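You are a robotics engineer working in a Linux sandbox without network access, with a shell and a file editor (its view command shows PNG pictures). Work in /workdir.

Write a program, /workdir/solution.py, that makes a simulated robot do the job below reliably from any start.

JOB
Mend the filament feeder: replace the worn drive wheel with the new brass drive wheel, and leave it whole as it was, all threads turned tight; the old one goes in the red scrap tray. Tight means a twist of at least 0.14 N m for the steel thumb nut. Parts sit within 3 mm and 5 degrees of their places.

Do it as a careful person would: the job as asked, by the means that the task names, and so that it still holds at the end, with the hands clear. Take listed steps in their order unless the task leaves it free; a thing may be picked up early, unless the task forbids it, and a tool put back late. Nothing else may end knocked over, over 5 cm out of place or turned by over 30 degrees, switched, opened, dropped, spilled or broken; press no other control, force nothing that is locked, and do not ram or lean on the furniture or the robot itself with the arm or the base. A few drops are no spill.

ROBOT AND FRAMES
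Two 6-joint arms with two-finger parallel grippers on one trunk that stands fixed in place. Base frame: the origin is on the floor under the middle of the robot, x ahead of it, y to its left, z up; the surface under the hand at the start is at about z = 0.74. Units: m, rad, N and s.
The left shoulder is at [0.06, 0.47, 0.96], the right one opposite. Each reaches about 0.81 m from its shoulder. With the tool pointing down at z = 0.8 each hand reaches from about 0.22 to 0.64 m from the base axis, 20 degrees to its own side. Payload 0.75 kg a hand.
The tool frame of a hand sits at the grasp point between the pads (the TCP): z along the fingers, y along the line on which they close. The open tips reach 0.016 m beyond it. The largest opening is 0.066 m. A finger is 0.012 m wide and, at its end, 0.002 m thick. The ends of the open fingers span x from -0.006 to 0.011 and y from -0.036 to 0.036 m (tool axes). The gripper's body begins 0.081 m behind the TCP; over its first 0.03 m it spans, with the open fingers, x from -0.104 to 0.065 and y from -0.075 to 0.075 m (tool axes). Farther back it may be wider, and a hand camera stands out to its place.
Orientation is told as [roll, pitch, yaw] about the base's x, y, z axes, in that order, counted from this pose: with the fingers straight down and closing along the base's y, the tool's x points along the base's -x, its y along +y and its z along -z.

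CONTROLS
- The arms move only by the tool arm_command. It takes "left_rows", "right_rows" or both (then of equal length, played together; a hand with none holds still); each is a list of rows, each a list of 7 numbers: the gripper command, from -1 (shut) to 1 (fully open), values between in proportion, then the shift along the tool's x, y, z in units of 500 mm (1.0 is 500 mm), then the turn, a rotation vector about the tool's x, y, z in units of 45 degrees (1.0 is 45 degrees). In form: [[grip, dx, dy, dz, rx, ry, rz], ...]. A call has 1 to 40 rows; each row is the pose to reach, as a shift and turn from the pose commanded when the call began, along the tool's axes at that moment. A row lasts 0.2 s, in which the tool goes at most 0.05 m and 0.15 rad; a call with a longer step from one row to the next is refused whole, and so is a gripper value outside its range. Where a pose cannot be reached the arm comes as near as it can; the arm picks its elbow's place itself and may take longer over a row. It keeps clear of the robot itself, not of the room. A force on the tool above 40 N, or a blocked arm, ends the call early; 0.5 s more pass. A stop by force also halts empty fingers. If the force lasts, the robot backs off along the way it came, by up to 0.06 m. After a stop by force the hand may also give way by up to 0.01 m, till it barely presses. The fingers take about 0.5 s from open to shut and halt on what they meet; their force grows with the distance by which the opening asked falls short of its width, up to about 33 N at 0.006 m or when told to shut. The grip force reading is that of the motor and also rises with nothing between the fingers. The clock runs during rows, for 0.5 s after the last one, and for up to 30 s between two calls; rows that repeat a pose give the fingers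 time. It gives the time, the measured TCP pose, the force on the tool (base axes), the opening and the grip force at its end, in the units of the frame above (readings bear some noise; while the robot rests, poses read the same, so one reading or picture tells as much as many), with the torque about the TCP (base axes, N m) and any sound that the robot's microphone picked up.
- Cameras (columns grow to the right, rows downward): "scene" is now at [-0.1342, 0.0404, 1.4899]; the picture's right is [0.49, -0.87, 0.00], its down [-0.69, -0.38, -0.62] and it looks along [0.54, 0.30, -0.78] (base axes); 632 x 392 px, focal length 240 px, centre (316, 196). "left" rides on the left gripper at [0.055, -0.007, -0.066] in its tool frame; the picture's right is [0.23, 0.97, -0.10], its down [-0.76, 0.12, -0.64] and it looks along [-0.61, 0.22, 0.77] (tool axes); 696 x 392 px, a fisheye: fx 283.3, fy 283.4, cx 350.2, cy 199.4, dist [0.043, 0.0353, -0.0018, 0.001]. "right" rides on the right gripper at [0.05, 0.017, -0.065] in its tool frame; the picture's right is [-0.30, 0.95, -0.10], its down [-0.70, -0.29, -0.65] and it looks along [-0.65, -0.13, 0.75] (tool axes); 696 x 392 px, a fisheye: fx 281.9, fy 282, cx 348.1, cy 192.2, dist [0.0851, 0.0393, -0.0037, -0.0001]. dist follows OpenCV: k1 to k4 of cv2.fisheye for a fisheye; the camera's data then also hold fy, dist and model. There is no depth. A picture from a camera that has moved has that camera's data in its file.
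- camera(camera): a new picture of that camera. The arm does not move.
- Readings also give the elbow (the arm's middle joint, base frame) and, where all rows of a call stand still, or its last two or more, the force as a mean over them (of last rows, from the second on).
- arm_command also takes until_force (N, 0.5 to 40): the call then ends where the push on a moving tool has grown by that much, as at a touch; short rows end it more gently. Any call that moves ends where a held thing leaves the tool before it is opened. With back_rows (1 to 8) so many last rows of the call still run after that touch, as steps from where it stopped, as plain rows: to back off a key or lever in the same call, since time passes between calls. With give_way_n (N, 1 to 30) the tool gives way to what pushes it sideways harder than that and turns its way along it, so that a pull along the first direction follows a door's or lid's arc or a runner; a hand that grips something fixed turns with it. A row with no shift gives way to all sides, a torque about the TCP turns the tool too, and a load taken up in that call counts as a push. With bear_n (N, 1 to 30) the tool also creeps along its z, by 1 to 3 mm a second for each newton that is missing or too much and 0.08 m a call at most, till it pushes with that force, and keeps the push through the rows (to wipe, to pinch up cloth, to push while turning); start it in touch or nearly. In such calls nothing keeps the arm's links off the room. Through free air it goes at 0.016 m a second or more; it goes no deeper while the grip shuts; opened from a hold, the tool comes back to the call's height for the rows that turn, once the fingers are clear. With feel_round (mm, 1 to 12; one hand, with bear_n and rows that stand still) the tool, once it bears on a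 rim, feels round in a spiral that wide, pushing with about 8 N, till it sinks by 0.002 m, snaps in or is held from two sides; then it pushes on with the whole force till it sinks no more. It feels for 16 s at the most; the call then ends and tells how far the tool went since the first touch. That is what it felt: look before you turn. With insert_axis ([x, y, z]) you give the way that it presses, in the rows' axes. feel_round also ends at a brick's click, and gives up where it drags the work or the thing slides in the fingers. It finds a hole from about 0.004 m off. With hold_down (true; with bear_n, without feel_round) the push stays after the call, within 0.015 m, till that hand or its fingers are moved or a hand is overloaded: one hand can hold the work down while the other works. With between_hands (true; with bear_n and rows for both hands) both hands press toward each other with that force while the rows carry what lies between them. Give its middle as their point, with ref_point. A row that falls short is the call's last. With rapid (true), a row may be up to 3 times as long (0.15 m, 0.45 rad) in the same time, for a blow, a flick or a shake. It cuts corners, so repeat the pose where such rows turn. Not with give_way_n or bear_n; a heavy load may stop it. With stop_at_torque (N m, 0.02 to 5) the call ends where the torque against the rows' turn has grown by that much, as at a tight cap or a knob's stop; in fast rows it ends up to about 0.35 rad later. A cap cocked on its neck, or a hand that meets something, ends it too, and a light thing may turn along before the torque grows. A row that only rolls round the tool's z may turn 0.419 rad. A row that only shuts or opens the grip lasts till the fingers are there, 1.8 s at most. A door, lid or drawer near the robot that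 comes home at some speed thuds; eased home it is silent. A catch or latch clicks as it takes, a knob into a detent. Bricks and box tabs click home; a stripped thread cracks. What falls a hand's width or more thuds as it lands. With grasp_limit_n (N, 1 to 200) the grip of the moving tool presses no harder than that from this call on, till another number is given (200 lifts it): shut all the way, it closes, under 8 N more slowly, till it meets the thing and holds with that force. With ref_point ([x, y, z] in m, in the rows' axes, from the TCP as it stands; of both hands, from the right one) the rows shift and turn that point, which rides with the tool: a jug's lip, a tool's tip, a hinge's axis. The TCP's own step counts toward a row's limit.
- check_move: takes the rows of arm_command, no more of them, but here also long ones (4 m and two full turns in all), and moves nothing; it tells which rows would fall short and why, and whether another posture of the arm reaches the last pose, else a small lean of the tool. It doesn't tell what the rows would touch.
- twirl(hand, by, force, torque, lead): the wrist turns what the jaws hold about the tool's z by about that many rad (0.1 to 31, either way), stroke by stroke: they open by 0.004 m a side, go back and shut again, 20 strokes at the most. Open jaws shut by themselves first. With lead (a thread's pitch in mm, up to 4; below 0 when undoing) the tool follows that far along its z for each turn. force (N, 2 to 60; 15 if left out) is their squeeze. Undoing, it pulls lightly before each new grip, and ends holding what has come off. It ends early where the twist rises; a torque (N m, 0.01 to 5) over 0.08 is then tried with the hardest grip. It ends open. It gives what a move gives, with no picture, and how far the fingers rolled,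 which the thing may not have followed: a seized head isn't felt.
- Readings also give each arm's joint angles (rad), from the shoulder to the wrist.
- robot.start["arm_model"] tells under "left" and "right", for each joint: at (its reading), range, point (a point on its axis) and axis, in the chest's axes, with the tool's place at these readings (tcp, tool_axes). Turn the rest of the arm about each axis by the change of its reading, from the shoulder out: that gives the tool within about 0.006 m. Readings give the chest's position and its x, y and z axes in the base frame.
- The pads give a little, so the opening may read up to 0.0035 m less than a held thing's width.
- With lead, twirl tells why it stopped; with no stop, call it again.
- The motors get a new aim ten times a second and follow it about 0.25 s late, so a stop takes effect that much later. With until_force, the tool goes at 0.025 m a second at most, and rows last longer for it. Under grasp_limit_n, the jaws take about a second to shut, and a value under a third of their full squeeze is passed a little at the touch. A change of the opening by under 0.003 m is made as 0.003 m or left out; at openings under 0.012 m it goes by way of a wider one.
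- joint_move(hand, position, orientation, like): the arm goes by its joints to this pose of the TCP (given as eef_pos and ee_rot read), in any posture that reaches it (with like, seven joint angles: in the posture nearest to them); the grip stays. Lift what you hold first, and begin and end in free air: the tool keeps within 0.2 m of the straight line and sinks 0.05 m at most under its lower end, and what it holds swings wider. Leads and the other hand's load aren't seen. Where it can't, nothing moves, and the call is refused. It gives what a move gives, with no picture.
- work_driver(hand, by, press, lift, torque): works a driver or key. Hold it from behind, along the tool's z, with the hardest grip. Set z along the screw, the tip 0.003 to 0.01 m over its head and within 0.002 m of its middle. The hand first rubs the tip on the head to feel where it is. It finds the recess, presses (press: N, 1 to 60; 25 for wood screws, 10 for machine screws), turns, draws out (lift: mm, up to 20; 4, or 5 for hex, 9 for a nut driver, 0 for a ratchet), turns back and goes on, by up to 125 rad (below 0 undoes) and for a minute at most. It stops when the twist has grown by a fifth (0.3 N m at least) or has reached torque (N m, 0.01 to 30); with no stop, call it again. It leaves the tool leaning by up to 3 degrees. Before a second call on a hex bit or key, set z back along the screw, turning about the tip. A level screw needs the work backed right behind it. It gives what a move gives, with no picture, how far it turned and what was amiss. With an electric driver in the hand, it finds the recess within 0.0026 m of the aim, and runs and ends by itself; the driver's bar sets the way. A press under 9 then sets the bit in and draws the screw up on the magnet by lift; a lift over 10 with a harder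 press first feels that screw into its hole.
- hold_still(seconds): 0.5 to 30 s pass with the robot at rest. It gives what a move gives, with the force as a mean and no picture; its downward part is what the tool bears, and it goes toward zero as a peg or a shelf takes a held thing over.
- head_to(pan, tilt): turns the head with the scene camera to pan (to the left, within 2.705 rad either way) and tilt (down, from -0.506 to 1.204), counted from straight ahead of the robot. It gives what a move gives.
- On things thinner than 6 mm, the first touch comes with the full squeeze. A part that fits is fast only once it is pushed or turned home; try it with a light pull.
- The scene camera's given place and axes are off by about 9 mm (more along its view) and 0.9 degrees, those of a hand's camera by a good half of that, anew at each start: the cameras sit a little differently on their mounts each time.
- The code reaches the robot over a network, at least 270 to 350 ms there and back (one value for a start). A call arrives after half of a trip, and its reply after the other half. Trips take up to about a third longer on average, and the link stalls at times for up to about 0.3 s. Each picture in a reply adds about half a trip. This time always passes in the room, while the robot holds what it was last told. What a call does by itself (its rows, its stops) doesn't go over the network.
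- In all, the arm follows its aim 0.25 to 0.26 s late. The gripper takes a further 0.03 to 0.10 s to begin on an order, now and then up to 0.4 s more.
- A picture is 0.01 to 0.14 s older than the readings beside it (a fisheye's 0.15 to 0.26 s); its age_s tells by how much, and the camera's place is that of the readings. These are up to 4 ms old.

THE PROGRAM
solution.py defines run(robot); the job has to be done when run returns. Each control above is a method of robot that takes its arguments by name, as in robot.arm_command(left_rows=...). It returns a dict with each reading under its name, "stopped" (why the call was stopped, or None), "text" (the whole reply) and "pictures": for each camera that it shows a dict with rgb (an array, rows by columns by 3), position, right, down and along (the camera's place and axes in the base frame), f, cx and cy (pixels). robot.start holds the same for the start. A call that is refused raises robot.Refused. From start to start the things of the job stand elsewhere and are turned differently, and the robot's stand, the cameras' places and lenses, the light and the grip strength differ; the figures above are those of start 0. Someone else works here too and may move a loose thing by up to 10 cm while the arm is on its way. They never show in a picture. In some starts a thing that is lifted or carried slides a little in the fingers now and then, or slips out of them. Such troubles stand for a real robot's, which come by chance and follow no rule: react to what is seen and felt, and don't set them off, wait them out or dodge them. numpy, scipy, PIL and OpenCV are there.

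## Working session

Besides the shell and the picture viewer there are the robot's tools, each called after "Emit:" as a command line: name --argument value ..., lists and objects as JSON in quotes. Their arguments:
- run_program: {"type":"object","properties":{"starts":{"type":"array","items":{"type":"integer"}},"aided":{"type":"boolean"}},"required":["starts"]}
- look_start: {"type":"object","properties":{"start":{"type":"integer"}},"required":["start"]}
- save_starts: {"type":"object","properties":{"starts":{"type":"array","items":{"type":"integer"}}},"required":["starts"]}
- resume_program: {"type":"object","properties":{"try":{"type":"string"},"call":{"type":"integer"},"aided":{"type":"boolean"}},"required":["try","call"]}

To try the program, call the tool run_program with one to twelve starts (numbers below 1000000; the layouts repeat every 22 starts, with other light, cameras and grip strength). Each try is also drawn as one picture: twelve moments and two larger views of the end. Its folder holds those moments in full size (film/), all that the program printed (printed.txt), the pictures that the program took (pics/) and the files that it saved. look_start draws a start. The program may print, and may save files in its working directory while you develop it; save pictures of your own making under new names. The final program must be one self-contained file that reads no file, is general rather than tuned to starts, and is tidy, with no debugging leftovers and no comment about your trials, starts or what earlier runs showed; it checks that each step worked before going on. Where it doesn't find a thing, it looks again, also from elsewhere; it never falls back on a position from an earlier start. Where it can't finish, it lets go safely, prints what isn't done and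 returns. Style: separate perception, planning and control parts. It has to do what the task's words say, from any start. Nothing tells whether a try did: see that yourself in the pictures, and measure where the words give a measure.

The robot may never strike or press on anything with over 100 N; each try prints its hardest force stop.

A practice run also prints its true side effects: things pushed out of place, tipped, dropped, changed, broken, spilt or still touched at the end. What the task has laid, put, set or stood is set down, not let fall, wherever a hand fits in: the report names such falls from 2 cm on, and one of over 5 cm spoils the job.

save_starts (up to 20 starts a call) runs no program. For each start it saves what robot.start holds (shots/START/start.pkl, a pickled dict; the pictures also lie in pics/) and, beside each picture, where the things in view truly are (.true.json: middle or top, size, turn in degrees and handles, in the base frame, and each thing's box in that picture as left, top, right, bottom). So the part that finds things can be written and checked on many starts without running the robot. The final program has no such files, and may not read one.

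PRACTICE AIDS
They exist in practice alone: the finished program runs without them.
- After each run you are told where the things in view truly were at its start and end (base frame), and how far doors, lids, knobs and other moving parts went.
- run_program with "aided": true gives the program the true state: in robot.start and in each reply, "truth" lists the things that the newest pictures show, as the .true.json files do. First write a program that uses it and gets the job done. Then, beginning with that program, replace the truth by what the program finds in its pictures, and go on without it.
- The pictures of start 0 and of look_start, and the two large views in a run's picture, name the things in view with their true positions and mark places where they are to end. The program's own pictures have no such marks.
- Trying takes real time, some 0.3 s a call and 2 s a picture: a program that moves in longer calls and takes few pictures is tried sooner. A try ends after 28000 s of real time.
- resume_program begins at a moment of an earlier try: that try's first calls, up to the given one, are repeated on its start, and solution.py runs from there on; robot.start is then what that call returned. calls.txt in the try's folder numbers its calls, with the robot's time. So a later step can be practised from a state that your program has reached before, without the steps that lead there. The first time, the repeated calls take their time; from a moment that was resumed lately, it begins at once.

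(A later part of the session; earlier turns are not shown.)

View /tmp/m.png

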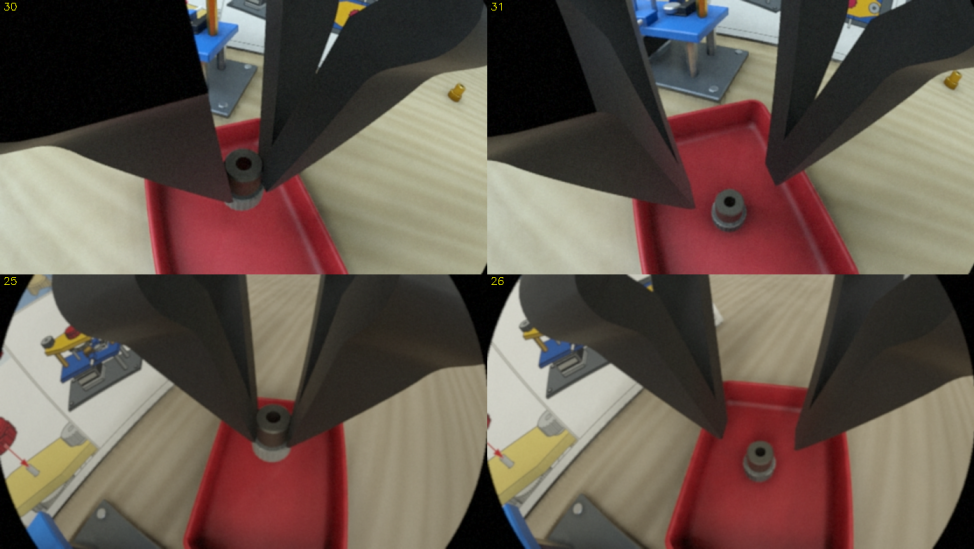

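```bash
cd /workdir && cat mk.sh && ./mk.sh && wc -l src/*.py dev/lib.py solution.py && cat dev/sum.sh && cat dev/lib.py
```

```text
#!/bin/bash
# usage: mk.sh [extra.py]   development build with logging
cd /workdir; cat src/[0-9]*.py dev/lib.py "$@" > solution.py; python -m py_compile solution.py
   168 src/10_geometry.py
   137 src/15_models.py
   220 src/20_vision.py
   296 src/30_finders.py
    84 src/40_calibration.py
   328 src/50_bench.py
   204 src/60_arm.py
   201 src/70_hand.py
   215 src/75_fitter.py
   340 src/80_job.py
    60 dev/lib.py
  2253 solution.py
  4506 total
#!/bin/bash
for d in /workdir/runs/$(printf %03d $1)_start*; do echo "== ${d##*_} threads $(grep -c '  thread' $d/log.txt) slid $(grep -c SLID $d/log.txt) travelmax $(grep '  travel' $d/log.txt | sort -k2 -g | tail -1 | cut -c10-)"; awk '/^STEP/{s=$2 $3 $4} /MISHAP|Traceback|GAVE/{print "   ",s,$0}' $d/log.txt | sed 's/a move was stopped (stopped in //; s/; the commanded pose is now the measured one)//; s/MISHAP//; s/(left hand): //' | cut -c1-130; done

import pickle
_LOG=open('log.txt','w')
np.set_printoptions(suppress=True,linewidth=200,precision=2)
def log(*a):
    print(*a,file=_LOG); _LOG.flush()
def readings(r): return {k:v for k,v in r.items() if k not in('pictures','text','arm_model')}
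CALLS=[0]; _N=[0]; _T={}
class Counted:
    def __init__(s,robot):
        s._r=robot; _note(robot.start)
    def __getattr__(s,n):
        a=getattr(s._r,n)
        if n in('start','Refused'): return a
        def f(**kw):
            r=a(**kw); CALLS[0]+=1; return r
        return f
def _note(r):
    for t in r.get('truth') or []:
        if t['name']=='feeder cover' and 'W' not in _T:
            k=t['size'][0]/.118; _T['W']=pose_of(1000*np.array(t['centre'])-[0,0,97*k],rotation([0,0,np.radians(t['yaw'])])); log('TRUE feeder',_T['W'][:3,3],t['yaw'],'k %.3f'%k)
_TF=open('trace.pks','wb')
def traced(arm,aims):
    r=arm._reply; h=arm.hand
    pickle.dump(dict(hand=h,call=CALLS[0],aims=np.array(aims),joints=arm.joints,raw=r[h+'_joint angles'],pos=r[h+'_eef_pos'],rot=r[h+'_ee_rot'],force=arm.force,torque=arm.torque,gap=arm.gap,t=r['time'],stopped=arm.stopped,known=arm.aim_known,sag=arm.sag.copy(),play=arm.play.copy(),tag=_T.get('tag')),_TF); _TF.flush()
def took(arm,reply):
    arm._reply=reply
    _T['t']=reply.get('time',0)
    if reply.get('stopped'): log('  STOPPED',reply['stopped'],'call',CALLS[0])
    for l in reply.get('text','').splitlines():
        if l.startswith('heard') or 'out of reach' in l: log('  TEXT',l[:200],'call',CALLS[0])
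def looked(who,reply,without):
    _note(reply)
    side=getattr(who,'side','scene'); b=who.bench
    d=dict(reply['pictures'][side]); d['rgb']=cv2.imencode('.png',np.asarray(d['rgb']))[1].tobytes()
    rec=dict(shot=d,side=side,truth=reply.get('truth'),call=CALLS[0],without=b.parts.index(without) if without in b.parts else None,
        parts=[(p.place,p.pose,p.rise) for p in b.parts],site=b.site and (b.site.pose,b.site.scale),tray=b.tray and (b.tray.pose,b.tray.size),
        leaflet=b.leaflet and (b.leaflet[0][0].corners,b.leaflet[1]),W=_T.get('W'))
    if side!='scene': rec.update(tool=who.arm.pose,mount=who.mount.pose,gap=who.arm.gap,joints=who.arm.joints,held=b.parts.index(who.held) if who.held else None,hold=who.hold)
    else: rec.update(head=who.head_error)
    pickle.dump(rec,open('v%03d.pk'%_N[0],'wb'))
    s=''
    if without in b.parts and 'W' in _T and b.site:
        for t in reply.get('truth') or []:
            if without.kind.name.split()[0] in t['name'] and without.kind.name.split()[-1] in t['name']:
                s+=' true %s tilt %s'%(transform(b.site.pose,transform(inverse(_T['W']),1000*np.array(t['centre']))).round(),t['tilt'])
    log('  look',_N[0],side,'call',CALLS[0],'t %.0f'%_T.get('t',0),s); _N[0]+=1
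_C=[]
def cand(kind,guess=None,fit=None,col=None,exp=None):
    if fit is not None: _C.append((col,'%s%s t%.0f s%.2f/%d e%.2f'%('*'*exp,fit.placed[:3,3].round(),np.degrees(tilt_of(guess)),fit.support,fit.count,col))); return
    log('    cand',' | '.join(c[1] for c in sorted(_C,reverse=True)[:3])); _C.clear()
def guarded(f):
    def g(robot):
        import traceback
        try: f(Counted(robot))
        except BaseException as e:
            log(traceback.format_exc()); print('EXC',repr(e)[:200])
            if not isinstance(e,Exception): raise
    return g
run=guarded(run)
```

```bash
cd /workdir && cat src/80_job.py
```

```text
# ======================================================================================
# The job.
# ======================================================================================

class Job:
    ATTEMPTS = 8
    GAZES = ((0.08, 0.9), (0.5, 0.85), (-0.35, 0.85))
    NEAR_VIEWS = ((0.0, 30, 175), (0.0, 0, 80), (1.8, 0, 80), (-1.8, 0, 80), (-0.8, 120, 80), (0.8, 110, 80))
    FAR_VIEWS = ((0.0, 220, 110), (-0.45, 190, 110), (0.0, 130, 110))

    def __init__(self, robot):
        self.robot, self.bench = robot, Bench()
        self.hands = [Hand(robot, side, self.bench) for side in ("left", "right")]
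        self.active = self.fitter = self.gaze = self.trouble = None
        self.head_error = np.eye(4)

    def overview(self, gaze=GAZES[0], screens=()):
        if gaze != self.gaze:
            self.robot.head_to(pan=gaze[0], tilt=gaze[1])
            self.gaze = gaze
        reply = self.robot.camera(camera="scene")
        view = View(reply["pictures"]["scene"], None, self.bench.table)
        looked(self, reply, None)  #dev
        return View(reply["pictures"]["scene"], view.pose @ self.head_error, self.bench.table, screens)

    def look_around(self, find):
        """Turns the head until something is found. Gives the last view, and what was found or None."""
        self.use(None)
        for gaze in self.GAZES:
            view = self.overview(gaze)
            found = find(view)
            if found is not None:
                break
        return view, found

    def use(self, hand):
        """Gives the table over to one hand, or to none; the other waits at home."""
        if self.active not in (None, hand):
            self.active.travel(self.active.home)
        self.active = hand
        if hand and hand.side not in self.bench.site.sightings:
            self.calibrate(hand)
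        return hand

    def calibrate(self, hand):
        """Shows the feeder to a hand from several sides. The first hand to do so also measures it."""
        site, first = self.bench.site, hand is self.fitter.hand
        views = self.NEAR_VIEWS if first else self.FAR_VIEWS
        for turn, back, height in views:
            target = transform(site.pose, site.scale * Site.PIVOT)
            tool = viewpoint(hand.arm, target, heading_of(target - hand.arm.shoulder) + turn, back, height)
            if tool is None or min(hand.room(hand.arm.gap).at(tool)) < 8:
                log('  skipped view', turn, back, height, tool is None)  #dev
                continue
            hand.travel(tool)
            view, guesses = hand.look(), [site.pose]
            if first and hand.side not in site.sightings:
                guesses.append(turned(site.pose, np.pi * UP, target))
            fits = [hand.fit_feeder(view, guess, 10.0, 0.06, reach) for guess in guesses for reach in (50, 12)]
            fits = [hand.fit_feeder(view, fit.placed, 10.0, 0.06, 8) for fit in fits]
            log('  view', [(round(f.support, 2), f.count) for f in fits])  #dev
            fit = max(fits, key=lambda fit: fit.support)
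            if fit.support > 0.6 and fit.count > 40:
                site.add(fit, hand.arm, hand.mount, fixed=not first)
        if len(site.sightings.get(hand.side, ())) < len(views) / 2:
            site.sightings.pop(hand.side, None)
            raise Mishap(f"the {hand.side} hand's camera did not make out the feeder")

    def survey(self):
        """Finds the feeder, the leaflet, the tray and the free room on the table."""
        bench = self.bench
        leaflet_view, bench.leaflet = self.look_around(find_leaflet)
        view, rough = self.look_around(lambda view: find_feeder(view, bench.scale))
        if rough is None:
            raise Mishap("the feeder is not to be seen")
        bench.site, bench.tray = Site(rough), find_tray(view)
        self.fitter = Fitter(min(self.hands, key=lambda hand: level_distance(hand.arm.shoulder, rough[:3, 3])))
        self.use(self.fitter.hand)
        view.table = leaflet_view.table = bench.table
        better = find_feeder(view, bench.scale)
        seen, true = (transform(inverse(view.pose) @ pose, 100 * UP)
                      for pose in (rough if better is None else better, bench.site.pose))
        self.head_error = self.head_error @ pose_of(axes=rotation(turn_between(seen, true)))
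        view.pose, leaflet_view.pose = view.told_pose @ self.head_error, leaflet_view.told_pose @ self.head_error
        bench.leaflet = find_leaflet(leaflet_view) or bench.leaflet
        bench.tray, bench.room = find_tray(view), free_room(view)

    def look_at(self, point, part, height):
        """A view of a point from above, and the hand that took it; the fitter's hand goes first."""
        for hand in sorted(self.hands, key=lambda hand: max(level_distance(hand.arm.shoulder, point), 570)
                           - 40 * (hand is self.fitter.hand)):
            if hand.vantage(point, height) is not None:
                self.use(hand).arm.grip(WIDEST)
                tool = hand.vantage(point, height)
                if tool is not None:
                    hand.travel(tool)
                    return hand, hand.look(part)
        return None, None

    def wide_views(self, part):
        """Views in which a lost part may show, the likeliest first."""
        bench, feeder = self.bench, self.bench.site.pose[:3, 3]
        if part.pose is not None:
            yield self.look_at(np.r_[part.pose[:2, 3], bench.table], part, 190)[1]
        self.use(None)
        yield self.overview(self.GAZES[0], bench.things(part))
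        for heading in HEADINGS[::4]:
            yield self.look_at(feeder + 95 * direction(heading), part, 130)[1]
        for gaze in self.GAZES[1:]:
            self.use(None)
            yield self.overview(gaze, bench.things(part))
        for point in sorted(Grid(feeder[:2], (120, 480), 240).points(bench.table).reshape(-1, 3),
                            key=lambda point: level_distance(point, feeder)):
            yield self.look_at(point, part, 190)[1]

    def search(self, part):
        """Looks for a lost part, and takes a close look at whatever might be it."""
        last = (self.bench.site.pose if part.pose is None else part.pose)[:3, 3]
        if part.pose is not None and level_distance(last, self.bench.seat_of(part)[:3, 3]) < 12:
            if self.use(self.fitter.hand) and self.fitter.inspect(part):
                return
        tried = []
        for view in filter(None, self.wide_views(part)):
            points = [place[:3, 3] for place in spot_parts(view, part.kind, self.bench.scale)]
            points = [point for point in points if all(level_distance(point, other) > 15 for other in tried)]
            log('  maybe', np.round(points).tolist())  #dev
            for point in sorted(points, key=lambda point: level_distance(point, last) + 3 * point[2])[:4]:
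                tried.append(point)
                hand, close = self.look_at(point, part, 70)
                if hand and hand.spot(part, close, point):
                    return
        raise Mishap(f"the {part.kind.name} is nowhere to be seen")

    def rests_for(self, part, tilt, hand, holds):
        """Poses on free spots from which a hand can take a part again in one of the holds."""
        for spot in self.bench.free_spots(part):
            if 300 < level_distance(spot, hand.arm.shoulder) < 550:
                pose = pose_of(spot) @ part.kind.resting(tilt, self.bench.scale)
                grasp = hand.grasp_at(part, pose, holds, spin_freely=True)
                if grasp:
                    yield grasp.tool @ grasp.hold

    def empty_hand(self):
        """Sets down what the working hand holds."""
        hand = self.active
        if hand and hand.held:
            hand.park(self.rests_for(hand.held, hand.held.tilt, hand, [hand.hold]))

    def handiest(self, part, pose, lift=Hand.HOVER):
        """The hand that gets at a part in a pose most easily, and its grasp; both are None if no hand does."""
        for holds in (None, awkward_holds(part.kind, self.bench.scale, part.kind.nearest_tilt(pose))):
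            options = [(hand, hand.grasp_at(part, pose, holds, lift)) for hand in self.hands]
            options = [(hand, grasp) for hand, grasp in options if grasp]
            if options:
                return min(options, key=lambda option: option[1].cost + 3 * (option[0] is not self.fitter.hand))
        return None, None

    def rake_for(self, part):
        """A hand that can slide a part out into the open, with its first pose and its shift; else None."""
        bench, rooms = self.bench, [hand.room(0.0, part) for hand in self.hands]
        for shift in ways_out(bench.things(part), bench.table, part.kind, bench.scale, part.pose):
            for hand, room in zip(self.hands, rooms):
                tool = rake_pose(hand.arm, room, part.kind, bench.scale, part.pose, shift)
                if tool is not None:
                    return hand, tool, shift
        return None

    def take_anyhow(self, part):
        """Takes a loose part with whichever hand gets at it. If it cannot be gripped, slides it into the open."""
        hand, grasp = self.handiest(part, part.pose)
        rake = (hand is None or part.misses >= 2) and self.rake_for(part)
        if rake:
            part.misses = 0
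            self.use(rake[0]).rake(part, *rake[1:])
        elif hand:
            self.use(hand).pick(part, grasp)
        else:
            part.place = "lost"
            raise Mishap(f"no hand gets at the {part.kind.name}")

    def fetch(self, part, hand, wanted, lift):
        """Gets a part into a hand about as the grasp wanted at its goal has it. Gives the grasp to leave it there.

        A part that the hand cannot take that way is first moved to a free spot, by either hand. One that
        has fallen over is tipped up: taken with the hand leaning one way and set down with it leaning the other.
        """
        goal = wanted.tool @ wanted.hold
        for _ in range(16):
            if part.place == "lost":
                self.search(part)
            if part.place == "feeder":
                raise Mishap(f"the {part.kind.name} has fallen onto its pin")
            grasp = hand.held is part and hand.grasp_at(part, goal, [hand.hold], lift)
            if grasp and grasp.cost < wanted.cost + 6:
                return grasp
            tilt = part.tilt
            lean = min(max(PITCHES), tilt / 2) if abs(tilt - tilt_of(goal)) > 0.3 else 0.0
            holds = holds_for(part.kind, self.bench.scale, tilt, [-lean]) if lean else [wanted.hold]
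            log('  fetch', part.place, 'tilt %.2f lean %.2f' % (tilt, lean))  #dev
            if part.place == "hand":
                self.active.park(self.rests_for(part, tilt, hand, holds))
                continue
            grasp = hand.grasp_at(part, part.pose, holds)
            if grasp is None or part.misses >= 2:
                self.take_anyhow(part)
            elif self.use(hand).pick(part, grasp) and lean:
                hand.park(self.rests_for(part, tilt - 2 * lean, hand, [hand.hold]))
        raise Mishap(f"the {part.kind.name} could not be taken the right way")

    def remove(self, part):
        if part.place == "lost":
            self.search(part)
        if part.place == "feeder":
            self.use(self.fitter.hand)
            if part.kind is NUT:
                self.fitter.unscrew(part)
            else:
                self.fitter.take_off(part)

    def lay_aside(self, part):
        """Takes a part off the feeder and sets it down on the table."""
        self.remove(part)
        if part.place == "loose" and part.pose[2, 3] > self.bench.table + 40:
            self.take_anyhow(part)
            if part.place != "hand":
                raise Mishap(f"the {part.kind.name} has fallen onto the feeder")
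        self.empty_hand()

    def scrap(self, part):
        """Takes a part off the feeder and sets it down in the tray."""
        bench = self.bench
        self.remove(part)
        bench.tray = bench.tray or self.look_around(find_tray)[1]
        if bench.tray is None:
            raise Mishap("the scrap tray is not to be seen")
        if part.place == "loose" and bench.tray.holds(part.pose[:3, 3]):
            if not part.fell or not any(hand.grasp_at(part, part.pose) for hand in self.hands):
                return
        stand = bench.tray.pose
        goal = raised(stand, Tray.FLOOR) @ part.kind.resting(part.tilt, bench.scale)
        hand, grasp = self.handiest(part, goal, 45)
        if hand is None:
            raise Mishap("no hand reaches into the scrap tray")
        grasp = self.fetch(part, hand, grasp, 45)
        hand.travel(raised(grasp.tool, 45))
        view = hand.look(part)
        hand.see_hold(view)
        bench.tray = refit_tray(view, bench.tray)
        if bench.tray is None or level_distance(bench.tray.pose[:3, 3], stand[:3, 3]) > 30:
            raise Mishap("the scrap tray is no longer where it stood")
        hand.set_down(shifted(grasp.tool @ grasp.hold, bench.tray.pose[:3, 3] - stand[:3, 3]))
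        view = hand.look(part)
        found, bench.tray = hand.spot(part, view, part.pose[:3, 3]), refit_tray(view, bench.tray)
        if not (found and bench.tray and bench.tray.holds(part.pose[:3, 3])):
            raise Mishap(f"the {part.kind.name} is not to be seen in the tray")

    def install(self, part):
        """Puts a part on its pin, makes it fast and checks that it sits down on its seat."""
        fitter = self.fitter
        if part.place == "lost":
            self.search(part)
        if part.place != "feeder":
            fitter.arm.heard = ""
            self.fetch(part, fitter.hand, fitter.grasp_for(part), fitter.headroom(part))
            if not fitter.put_on(part):
                self.empty_hand()
                raise Mishap(f"the {part.kind.name} does not go onto its pin")
        if part.kind is NUT:
            fitter.screw_down(part)
        if part.kind is KNOB:
            fitter.press_home(part)
        fitter.hover_over(part)
        if part.rise > 3.0:
            self.remove(part)
            raise Mishap(f"the {part.kind.name} did not sit down on its seat")
        part.rise = 0.0

    def recover(self):
        """After a mishap, brings the working hand back into free air."""
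        hand = self.active
        if hand is None:
            return
        if hand.held and hand.arm.is_shut:
            hand.held.pose = pose_of(np.r_[(hand.arm.pose @ hand.hold)[:2, 3], self.bench.table])
            hand.held.place, hand.held.fell, hand.held = "lost", True, None
        hand.arm.relax()
        if not hand.held:
            hand.arm.grip(min(WIDEST, max(hand.arm.opening, hand.arm.gap + 12)))
        rise = self.bench.table + self.bench.scale * PIN_TOP + 45 - hand.arm.pose[2, 3]
        if rise > 0:
            hand.arm.slide(raised(hand.arm.pose, min(rise, 70)), 6.0, free=True)

    def attempt(self, step, *parts):
        """Does a step, and after a mishap takes it up again from what is then seen. Tells whether it got done."""
        for _ in range(self.ATTEMPTS):
            try:
                log('STEP', step.__name__, [p.kind.name for p in parts], 'call', CALLS[0])  #dev
                step(*parts)
                return True
            except Mishap as mishap:
                log('MISHAP', mishap, 'call', CALLS[0])  #dev
                self.trouble = mishap
                with suppress(Mishap):
                    self.recover()
        return False

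    def get_ready(self):
        for hand in self.hands:
            hand.arm.jump(hand.arm.joints_for(hand.home))
            hand.see_fingers()

    def stand_clear(self):
        self.empty_hand()
        self.use(None)

    def steps(self):
        bench = self.bench
        steps = [("get the hands ready", self.get_ready), ("find the feeder", self.survey),
                 ("find the brass drive wheel", self.search, bench.new)]
        steps += [(f"take off the {part.kind.name}", self.lay_aside, part)
                  for part in (bench.knob, *bench.nuts, bench.cover, bench.gear)]
        steps += [("put the worn drive wheel in the scrap tray", self.scrap, bench.worn)]
        return steps + [(f"fit the {part.kind.name}", self.install, part)
                        for part in (bench.new, bench.gear, bench.cover, *bench.nuts, bench.knob)]

    def run(self):
        steps = self.steps()
        while steps and self.attempt(*steps[0][1:]):
            steps.pop(0)
        if steps:
            print(f"Stopped because {self.trouble}. Not done: {'; '.join(step[0] for step in steps)}.")
        else:
            print("The feeder is whole again with the brass drive wheel, and the worn one is in the scrap tray.")
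        self.attempt(self.stand_clear)


def run(robot):
    Job(robot).run()
```

```bash
cd /workdir && cat src/70_hand.py src/75_fitter.py
```

```text
# ======================================================================================
# Control: a hand that looks, travels, takes and sets down.
# ======================================================================================

class Hand:
    """An arm with its gripper and camera. The hold is the pose of the held part in the tool frame."""

    HOVER = 32.0

    def __init__(self, robot, side, bench):
        self.robot, self.side, self.bench = robot, side, bench
        self.arm, self.mount = Arm(robot, side), Mount(robot.start, side)
        self.home = pose_of(self.arm.shoulder + (240, 0 if side == "left" else 70, -30), tool_axes(0.0))
        self.held = self.hold = None

    def own_screens(self, without=None):
        screens = [(finger_solids(self.arm.gap), self.arm.pose)]
        if self.held not in (None, without):
            screens.append((self.bench.solids_of(self.held), self.arm.pose @ self.hold))
        return screens

    def look(self, without=None):
        """A new picture, in which everything known is screened off, but for the part looked for."""
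        reply = self.robot.camera(camera=self.side)
        looked(self, reply, without)  #dev
        return View(reply["pictures"][self.side], self.arm.pose @ self.mount.pose, self.bench.table,
                    self.own_screens(without) + self.bench.things(without))

    def see_fingers(self):
        for opening in (24.0, WIDEST):
            self.arm.grip(opening)
            self.mount.see_fingers(self.look(), self.arm.gap)

    def fit_feeder(self, view, pose, shift, turn, reach, without=None):
        return view.fit(self.bench.feeder_solids(without), pose, shift, turn, reach,
                        self.bench.scale * Site.PIVOT, screens=self.own_screens())

    def see_feeder(self, view):
        """The feeder's pose as this arm finds it from where it is now."""
        fit = self.fit_feeder(view, self.bench.site.pose, 0.8, 0.004, 6)
        log('  feeder', pose_gap(raised(self.bench.site.pose, 100), fit.placed @ pose_of(100 * UP)) * [1, 1, 1, 1e3, 1e3, 1e3], 'sup %.2f n %d' % (fit.support, fit.count))  #dev
        return fit.placed if fit.support > 0.6 and fit.count > 40 else self.bench.site.pose

    def see_hold(self, view):
        """Finds how the held part sits between the fingers, where it may have slid."""
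        solids, pivot, tool = self.bench.solids_of(self.held), transform(inverse(self.hold), PAD), self.arm.pose
        fits = [view.fit(solids, tool @ self.hold, (1.0, 0.5, 0.5), (0.01, 0.02, 0.01), 6, pivot, tool[:3, :3])]
        fits += [view.fit(solids, tool @ turned(self.hold, (0, turn, 0), PAD), (4, 0.7, 4), (0.02, 0.1, 0.02), 25,
                          pivot, tool[:3, :3]) for turn in (-0.4, -0.2, 0.0, 0.2, 0.4)]
        scores = [view.evidence(solids, fit) + 0.19 * (fit is fits[0]) for fit in fits]
        log('  hold', (pose_gap(self.hold, inverse(tool) @ fits[np.argmax(scores)].placed) * [1, 1, 1, 1e3, 1e3, 1e3]).round(1), np.array(scores), 'SLID' * bool(np.argmax(scores)))  #dev
        if max(scores) > 1.3:
            self.hold = inverse(tool) @ fits[np.argmax(scores)].placed

    def room(self, gap, without=None, loaded=False):
        points = hand_points(gap, self.mount.pose[:3, 3])
        if loaded and self.held:
            corners = self.bench.scale * self.held.kind.corners
            points = np.vstack([points, transform(self.hold, corners[::len(corners) // 40 + 1])])
        return Room(self.bench.things(without) + [TRUNK], self.bench.table, points)

    def grasp_at(self, part, pose, holds=None, lift=HOVER, spin_freely=False):
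        """The best way for this hand to take or leave a part at a pose, or None."""
        kind, scale, tilt = part.kind, self.bench.scale, part.kind.nearest_tilt(pose)
        return best_grasp(self.arm, self.room(opening_for(kind, scale), part), pose,
                          holds_for(kind, scale, tilt) if holds is None else holds,
                          HEADINGS if spin_freely or kind.spins_freely(tilt) else [0.0], lift)

    def vantage(self, target, height):
        """A pose with room around it from which the camera sees a point, or None."""
        room, bearing = self.room(self.arm.gap), heading_of(target - self.arm.shoulder)
        for above in (height, height + 50, height + 110):
            for turn in sorted(HEADINGS[::2], key=abs):
                tool = viewpoint(self.arm, target, bearing + turn, max(0.0, 0.36 * above - 28), above)
                if tool is not None and min(room.at(tool)) > 12:
                    eye = (tool @ self.mount.pose)[:3, 3]
                    things = [Body(solids, shifted(pose, -eye)) for solids, pose in room.things]
                    if first_hits(things, unit([target - eye]))[0][0] > np.linalg.norm(target - eye) - 25:
                        return tool
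        return None

    def travel(self, goal):
        if not self.arm.aim_known:
            self.arm.jump(self.arm.joints)
        self.arm.drive(route(self.arm, self.room(self.arm.gap, loaded=True), goal))
        self.check_held()
        log('  travel %.1f' % distance(self.arm.pose, goal))  #dev
        if distance(self.arm.pose, goal) > 20:
            self.arm.aim_known = False
            raise Mishap(f"the {self.side} hand did not get where it was sent")

    def feels(self, part):
        widths = self.bench.scale * np.array([*part.kind.widths, part.kind.height])
        return np.abs(self.arm.gap + 1.3 - widths).min() < 2.5 and not self.arm.is_shut

    def check_held(self):
        if self.held and self.arm.is_shut:
            raise Mishap(f"the {self.held.kind.name} slipped out of the fingers")

    def open_for(self, part):
        self.arm.grip(opening_for(part.kind, self.bench.scale))

    def shut_on(self, part, pose):
        """Grips a part that stands between the fingers at about a pose."""
        self.arm.grip(0.0)
        if not self.feels(part):
            raise Mishap(f"the fingers did not close on the {part.kind.name}")
        self.hold = inverse(self.arm.pose) @ pose
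        if abs(self.hold[1, 2]) < 0.5:
            self.hold = turned(self.hold, turn_between(self.hold[:3, 2], self.hold[:3, 2] * (1, 0, 1)), PAD)
            self.hold[1, 3] = 0.0

    def close_on(self, part, tool, hold):
        """Comes down from straight above a part and grips it."""
        height = self.arm.pose[2, 3] - tool[2, 3]
        self.arm.settle(raised(tool, height), 2.0, 4.0, 0.04)
        self.arm.slide(tool, 6.0, free=True)
        self.arm.settle(tool, 0.9, 1.0, 0.02)
        log('  closing', part.kind.name, pose_gap(tool, self.arm.pose)[:3], 'lean %.2f roll %.2f slack %.0f' % (angle_between(tool[:3, 2], -UP), self.arm.roll, self.arm.slack(tool)))  #dev
        if self.arm.pose[2, 3] > tool[2, 3] + 3.0:
            raise Mishap(f"the fingers did not get down beside the {part.kind.name}")
        self.shut_on(part, tool @ hold)
        log('  gripped', part.kind.name, 'gap %.1f' % self.arm.gap, pose_gap(tool, self.arm.pose)[:3])  #dev

    def let_go(self, part, rise):
        """Opens the fingers and lifts them clear."""
        self.arm.relax()
        self.open_for(part)
        self.held = None
        self.arm.slide(raised(self.arm.pose, rise), 8.0, free=True)

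    def spot(self, part, view, point):
        """Notes how a part lies in a close view of a point. Tells whether it is there."""
        scale = self.bench.scale
        places = sorted(spot_parts(view, part.kind, scale), key=lambda place: level_distance(place[:3, 3], point))
        pose = find_part(view, part.kind, scale, places[:3], part.pose if part.place == "loose" else None)
        if pose is None or any(level_distance(pose[:3, 3], other.pose[:3, 3]) < 12 and other.kind is part.kind
                               for other in self.bench.loose_parts(part)):
            part.place = "lost"
            return False
        if not part.kind.is_round and pose[:3, 0] @ part.pose[:3, 0] < 0:
            pose = pose @ pose_of(axes=rotation(np.pi * UP))
        part.place, part.pose = "loose", pose
        return True

    def pick(self, part, grasp):
        """Takes a loose part, if it still lies as the grasp supposes. Tells whether it did."""
        self.open_for(part)
        self.travel(raised(grasp.tool, self.HOVER))
        expected, tilt = grasp.tool @ grasp.hold, part.tilt
        if not self.spot(part, self.look(part), expected[:3, 3]) or part.tilt != tilt:
            return False
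        if part.kind.spins_freely(tilt):
            part.pose = pose_of(part.pose[:3, 3], expected[:3, :3])
        gap = pose_gap(expected, part.pose)
        if np.linalg.norm(gap[:3]) > 7 or np.linalg.norm(gap[3:]) > 0.15:
            return False
        part.misses += 1
        self.close_on(part, part.pose @ inverse(grasp.hold), grasp.hold)
        self.held, part.place = part, "hand"
        self.arm.slide(raised(self.arm.pose, 22), 6.0, free=True)
        self.check_held()
        part.misses = 0
        return True

    def rake(self, part, tool, shift):
        """Slides a part along with the shut fingers, which start from a pose and press down lightly."""
        self.arm.grip(0.0)
        self.travel(raised(tool, 25))
        self.arm.slide(raised(tool, -5), 3.0)
        log('  rake', pose_gap(tool, self.arm.pose)[:3], self.arm.force, shift, 'lean %.2f' % angle_between(tool[:3, 2], -UP), 'at', transform(inverse(part.pose) @ tool, TIP))  #dev
        part.place, part.pose = "lost", shifted(part.pose, 0.7 * shift)
        self.arm.slide(shifted(tool, shift - 5 * UP), 4.0, until_force=18)
        self.arm.slide(raised(self.arm.pose, 25), 6.0, free=True)

    def set_down(self, pose):
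        """Lowers the held part from just above a pose onto it, and leaves it there."""
        part = self.held
        self.arm.settle(raised(pose, 24) @ inverse(self.hold), 3.0, 25.0, 0.1)
        self.arm.slide(raised(pose, -2.5) @ inverse(self.hold), 3.0)
        self.check_held()
        log('  down', pose_gap(pose, self.arm.pose @ self.hold)[:3], self.arm.force)  #dev
        if (self.arm.pose @ self.hold)[2, 3] > pose[2, 3] + 7:
            self.bench.taken_spots.append((pose[:3, 3], 15))
            raise Mishap(f"something is in the way of the {part.kind.name}")
        part.leave(pose, self.bench.scale)
        self.let_go(part, self.HOVER)

    def park(self, poses):
        """Sets the held part down in the first of the poses that this hand reaches."""
        part = self.held
        for pose in poses:
            grasp = self.grasp_at(part, pose, [self.hold])
            if grasp is not None:
                self.travel(raised(grasp.tool, self.HOVER))
                self.see_hold(self.look(part))
                self.set_down(grasp.tool @ grasp.hold)
                return
        raise Mishap(f"there is no free place for the {part.kind.name}")


# ======================================================================================
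# Control: work on the feeder.
# ======================================================================================

class Fitter:
    """Takes parts off the feeder's pins and fits them on again with one hand."""

    NUT_TRAVEL, RISE_PER_RADIAN = 5.0, 0.8 / (2 * np.pi)
    TIGHT, WRIST_FRICTION, JAM = 0.14, 0.05, 25.0

    def __init__(self, hand):
        self.hand, self.arm, self.bench = hand, hand.arm, hand.bench

    def pin_length(self, part):
        """How far a part has to rise from its seat to be off its pin."""
        return self.bench.scale * (PIN_TOP - part.seat[2])

    def headroom(self, part):
        return self.pin_length(part) + 14

    def grasp_for(self, part, holds=None):
        grasp = self.hand.grasp_at(part, self.bench.seat_of(part), holds, self.headroom(part))
        if grasp is None:
            raise Mishap(f"the seat of the {part.kind.name} cannot be reached")
        return grasp

    def inspect(self, part):
        """Brings the open fingers over a part's seat and measures how high it stands on its pin.

        Gives the grasp at the seat, or None if the part is not on its pin.
        """
        grasp, solids = self.grasp_for(part), self.bench.solids_of(part)
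        self.hand.open_for(part)
        for extra in (0, 20):
            self.hand.travel(raised(grasp.tool, self.headroom(part) + extra))
            view = self.hand.look(part)
            tool = self.hand.see_feeder(view) @ inverse(self.bench.site.pose) @ grasp.tool
            seat = tool @ grasp.hold
            fits = [view.fit(solids, raised(seat, rise), (0.4, 0.4, 3.0), 0.01, 8) for rise in (part.rise, 0, 5, 10)]
            fit = max(fits, key=lambda fit: view.evidence(solids, fit) + 0.1 * (fit is fits[0]))
            log('  on seat', part.kind.name, pose_gap(seat, fit.placed)[:3], 'sup %.2f n %d e %.2f' % (fit.support, fit.count, view.evidence(solids, fit)), 'lean %.2f roll %.2f' % (angle_between(grasp.tool[:3, 2], -UP), self.arm.roll))  #dev
            if view.evidence(solids, fit) > 1.0:
                part.place, part.rise = "feeder", max(0.0, fit.placed[2, 3] - seat[2, 3])
                return Grasp(tool, grasp.hold, grasp.cost)
        return None

    def hover_over(self, part):
        grasp = self.inspect(part)
        if grasp is None:
            part.place, part.pose = "lost", self.bench.seat_of(part)
            raise Mishap(f"the {part.kind.name} is not on its pin")
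        return grasp

    def draw(self, part, pull):
        """Draws the gripped part off its pin, with no more than about so many newtons. Tells whether it came."""
        arm, start = self.arm, self.arm.pose
        for height in range(8, 8 + int(pull), 5):
            arm.slide(raised(start, height), 50.0)
            log('  pull', height, '%.1f' % (arm.pose[2, 3] - start[2, 3]), arm.force, 'gap %.1f' % arm.gap)  #dev
            if arm.pose[2, 3] > start[2, 3] + 3.0 or -arm.force[2] > pull:
                break
        if arm.pose[2, 3] <= start[2, 3] + 3.0 or not self.hand.feels(part):
            arm.slide(start, 5.0)
            return False
        tip = raised(start, self.pin_length(part) - part.rise - 5)
        if tip[2, 3] > arm.pose[2, 3] + 3:
            arm.slide(tip, 4.0, until_force=self.JAM)
        self.hand.held, part.place, part.pose = part, "hand", None
        self.hand.check_held()
        arm.slide(raised(start, self.headroom(part) - part.rise), 4.0, free=True)
        self.hand.check_held()
        return True

    def take_off(self, part):
        grasp = self.hover_over(part)
        self.hand.close_on(part, raised(grasp.tool, part.rise * (part.rise > 2)), grasp.hold)
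        if not self.draw(part, 30.0):
            raise Mishap(f"the {part.kind.name} does not come off")

    def put_on(self, part):
        """Threads the held part onto its pin, lowers it as far as it goes and lets go. Tells whether it went on."""
        arm, hand, length = self.arm, self.hand, self.pin_length(part)
        for miss in ((0, 0), (0, 0), (0, 0), (1.3, 0), (-1.3, 0), (0, 1.3), (0, -1.3), (2.6, 0), (-2.6, 0)):
            grasp = self.grasp_for(part, [hand.hold])
            hand.travel(raised(grasp.tool, length + 12))
            view = hand.look(part)
            hand.see_hold(view)
            if angle_between(hand.hold[:3, 2], grasp.hold[:3, 2]) > 0.08:
                continue
            seat = hand.see_feeder(view) @ inverse(self.bench.site.pose) @ grasp.tool @ grasp.hold
            tool = seat @ inverse(hand.hold) @ pose_of((*miss, 0))
            arm.settle(raised(tool, length + 6), 0.5, 2.0, 0.1 if part.kind.is_round else 0.008, hand.hold[:3, 3], 6)
            arm.ease(raised(tool, length - 9), hand.hold[:3, 3], 2.0)
            hand.check_held()
            log('  thread', miss, pose_gap(raised(seat, length), arm.pose @ hand.hold)[:3], arm.force, 'lean %.2f slack %.0f' % (angle_between(tool[:3, 2], -UP), arm.slack(tool)))  #dev
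            if arm.pose[2, 3] < tool[2, 3] + length - 2.3:
                break
            arm.slide(raised(tool, length + 12), 4.0, free=True)
        else:
            return False
        part.place, part.rise, hand.held = "feeder", self.NUT_TRAVEL * (part.kind is NUT), None
        arm.slide(raised(tool, part.rise - 4), 4.0, until_force=self.JAM)
        if part.kind is not NUT:
            part.rise = max(0.0, arm.pose[2, 3] - tool[2, 3])
        log('  seated', pose_gap(seat, arm.pose @ hand.hold)[:3], arm.force)  #dev
        hand.let_go(part, self.headroom(part))
        return True

    def press_home(self, part):
        """Presses on a part with the shut fingertips, harder and harder, until it snaps onto its pin."""
        arm, grasp = self.arm, self.hover_over(part)
        top = transform(grasp.tool @ grasp.hold, self.bench.scale * part.kind.height * UP)
        tool = shifted(grasp.tool, top - transform(grasp.tool, TIP))
        arm.settle(raised(tool, 12), 1.2, 3.0, 0.1)
        arm.grip(0.0)
        arm.slide(tool, 3.0)
        for _ in range(24):
            log('  press', pose_gap(tool, arm.pose)[:3], arm.force, arm.heard)  #dev
            if "snap" in arm.heard or arm.force[2] > 34:
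                break
            arm.push(-3 * UP)
        arm.slide(raised(tool, 14), 5.0, free=True)
        if "snap" not in arm.heard:
            raise Mishap(f"the {part.kind.name} did not snap home")
        part.rise = 0.0

    def straddle(self, nut):
        """Brings the open fingers down around a nut. Gives the swing that turns it."""
        arm, grasp = self.arm, self.hover_over(nut)
        middle = transform(grasp.tool @ grasp.hold, self.bench.scale * 9.5 * UP)
        swing = best_swing(arm, self.hand.room(arm.opening, nut), middle)
        if swing is None:
            raise Mishap("there is no way to turn a nut")
        self.hand.travel(swing.at(0.0, 22))
        arm.slide(swing.at(0.0, nut.rise), 5.0, free=True)
        log('  straddle pitch %.2f' % swing.pitch, 'slack %.0f' % arm.slack(swing.at(swing.span)))  #dev
        return swing

    def sweep(self, swing, start, angle, **options):
        """Swings the hand from a pose about a nut. Tells whether it got all the way."""
        if not swing.pitch:
            return self.arm.send(rolls(self.arm.aim, -angle), **options)
        steps = np.linspace(0, angle, int(abs(angle) / 0.11) + 2)[1:]
        return self.arm.follow([turned(start, step * UP, swing.middle) for step in steps], **options)

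    def regrip(self, nut, swing, angle):
        """Opens the fingers, swings them to an angle and shuts them on the nut again."""
        arm, now = self.arm, wrapped(heading_of(self.arm.pose[:3, 1]) - np.pi / 2 - swing.heading)
        self.hand.open_for(nut)
        self.sweep(swing, swing.at(now, nut.rise), angle - now)
        log('  back', pose_gap(swing.at(angle, nut.rise), arm.pose)[:3], arm.force)  #dev
        arm.settle(swing.at(angle, nut.rise), 1.2, 2.0, 0.15, Swing.GRIP)
        seat = swing.middle - self.bench.scale * 9.5 * UP
        self.hand.shut_on(nut, pose_of(seat + nut.rise * UP, rotation((swing.heading + angle) * UP)))

    def unscrew(self, nut):
        """Runs a nut up its stud, stroke by stroke, and keeps hold of it once a light pull brings it off."""
        swing, travel = self.straddle(nut), self.bench.scale * self.NUT_TRAVEL
        step = 2 * swing.span * self.RISE_PER_RADIAN
        for _ in range(int(1.5 * travel / step)):
            self.regrip(nut, swing, -swing.span)
            self.sweep(swing, self.arm.pose, 2 * swing.span)
            log('  stroke', '%.1f' % nut.rise, pose_gap(swing.at(swing.span, nut.rise), self.arm.pose)[:3], self.arm.force, self.arm.torque)  #dev
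            nut.rise = min(nut.rise + step, travel)
            if nut.rise < travel - 1.8:
                self.arm.relax()
            elif self.draw(nut, 5.0):
                return
        raise Mishap("a nut does not come off")

    def screw_down(self, nut):
        for _ in range(4):
            self.run_down(nut)
            if self.tighten(nut):
                return
        raise Mishap("a nut did not get tight")

    def run_down(self, nut):
        """Runs a nut down its stud, stroke by stroke, until it stops."""
        arm, swing = self.arm, self.straddle(nut)
        step = 2 * swing.span * self.RISE_PER_RADIAN
        for _ in range(int((nut.rise + 3) / step)):
            self.regrip(nut, swing, swing.span)
            arm.slide(raised(arm.pose, -1.5), 3.0)
            if not self.sweep(swing, raised(arm.pose, -1.0), -min(2 * swing.span, 5.0), stop_at_torque=0.12):
                break
            log('  stroke', '%.1f' % nut.rise, pose_gap(swing.at(-swing.span, nut.rise), arm.pose)[:3], arm.force, arm.torque)  #dev
            nut.rise = max(nut.rise - step, 0.0)
            arm.relax()
        self.hand.let_go(nut, 22)

    def tighten(self, nut):
        """Twists a nut that is down, each time with a fresh grip. Tells whether it bore well over the twist asked."""
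        swing, best = self.straddle(nut), 0.0
        for angle, margin in ((0.2, 1.6), (0.6, 1.5), (-0.2, 1.4), (0.4, 1.25)):
            self.regrip(nut, swing, angle)
            best = max(best, self.twist())
            log('  tighten %.2f' % best, 'gap %.1f' % self.arm.gap)  #dev
            if best > margin * self.TIGHT or nut.rise > 2.5:
                break
            self.arm.relax()
        self.hand.let_go(nut, 22)
        return best > margin * self.TIGHT

    def twist(self):
        """Turns on by small steps, till twice the twist asked for or till the pads slip. Gives the twist reached."""
        arm, twists, best = self.arm, [0.0], 0.0
        while len(twists) < 12 and best < 2 * self.TIGHT and twists[-1] > best - 0.1:
            arm.send([turned(arm.aim, -0.03 * UP, transform(arm.aim, Swing.GRIP))] * 3)
            twists.append(arm.torque[2] - self.WRIST_FRICTION)
            best = max(best, np.mean(twists[-2:]))
            log('  twist', arm.torque, '%.3f' % arm.roll, arm.force)  #dev
        return best
```

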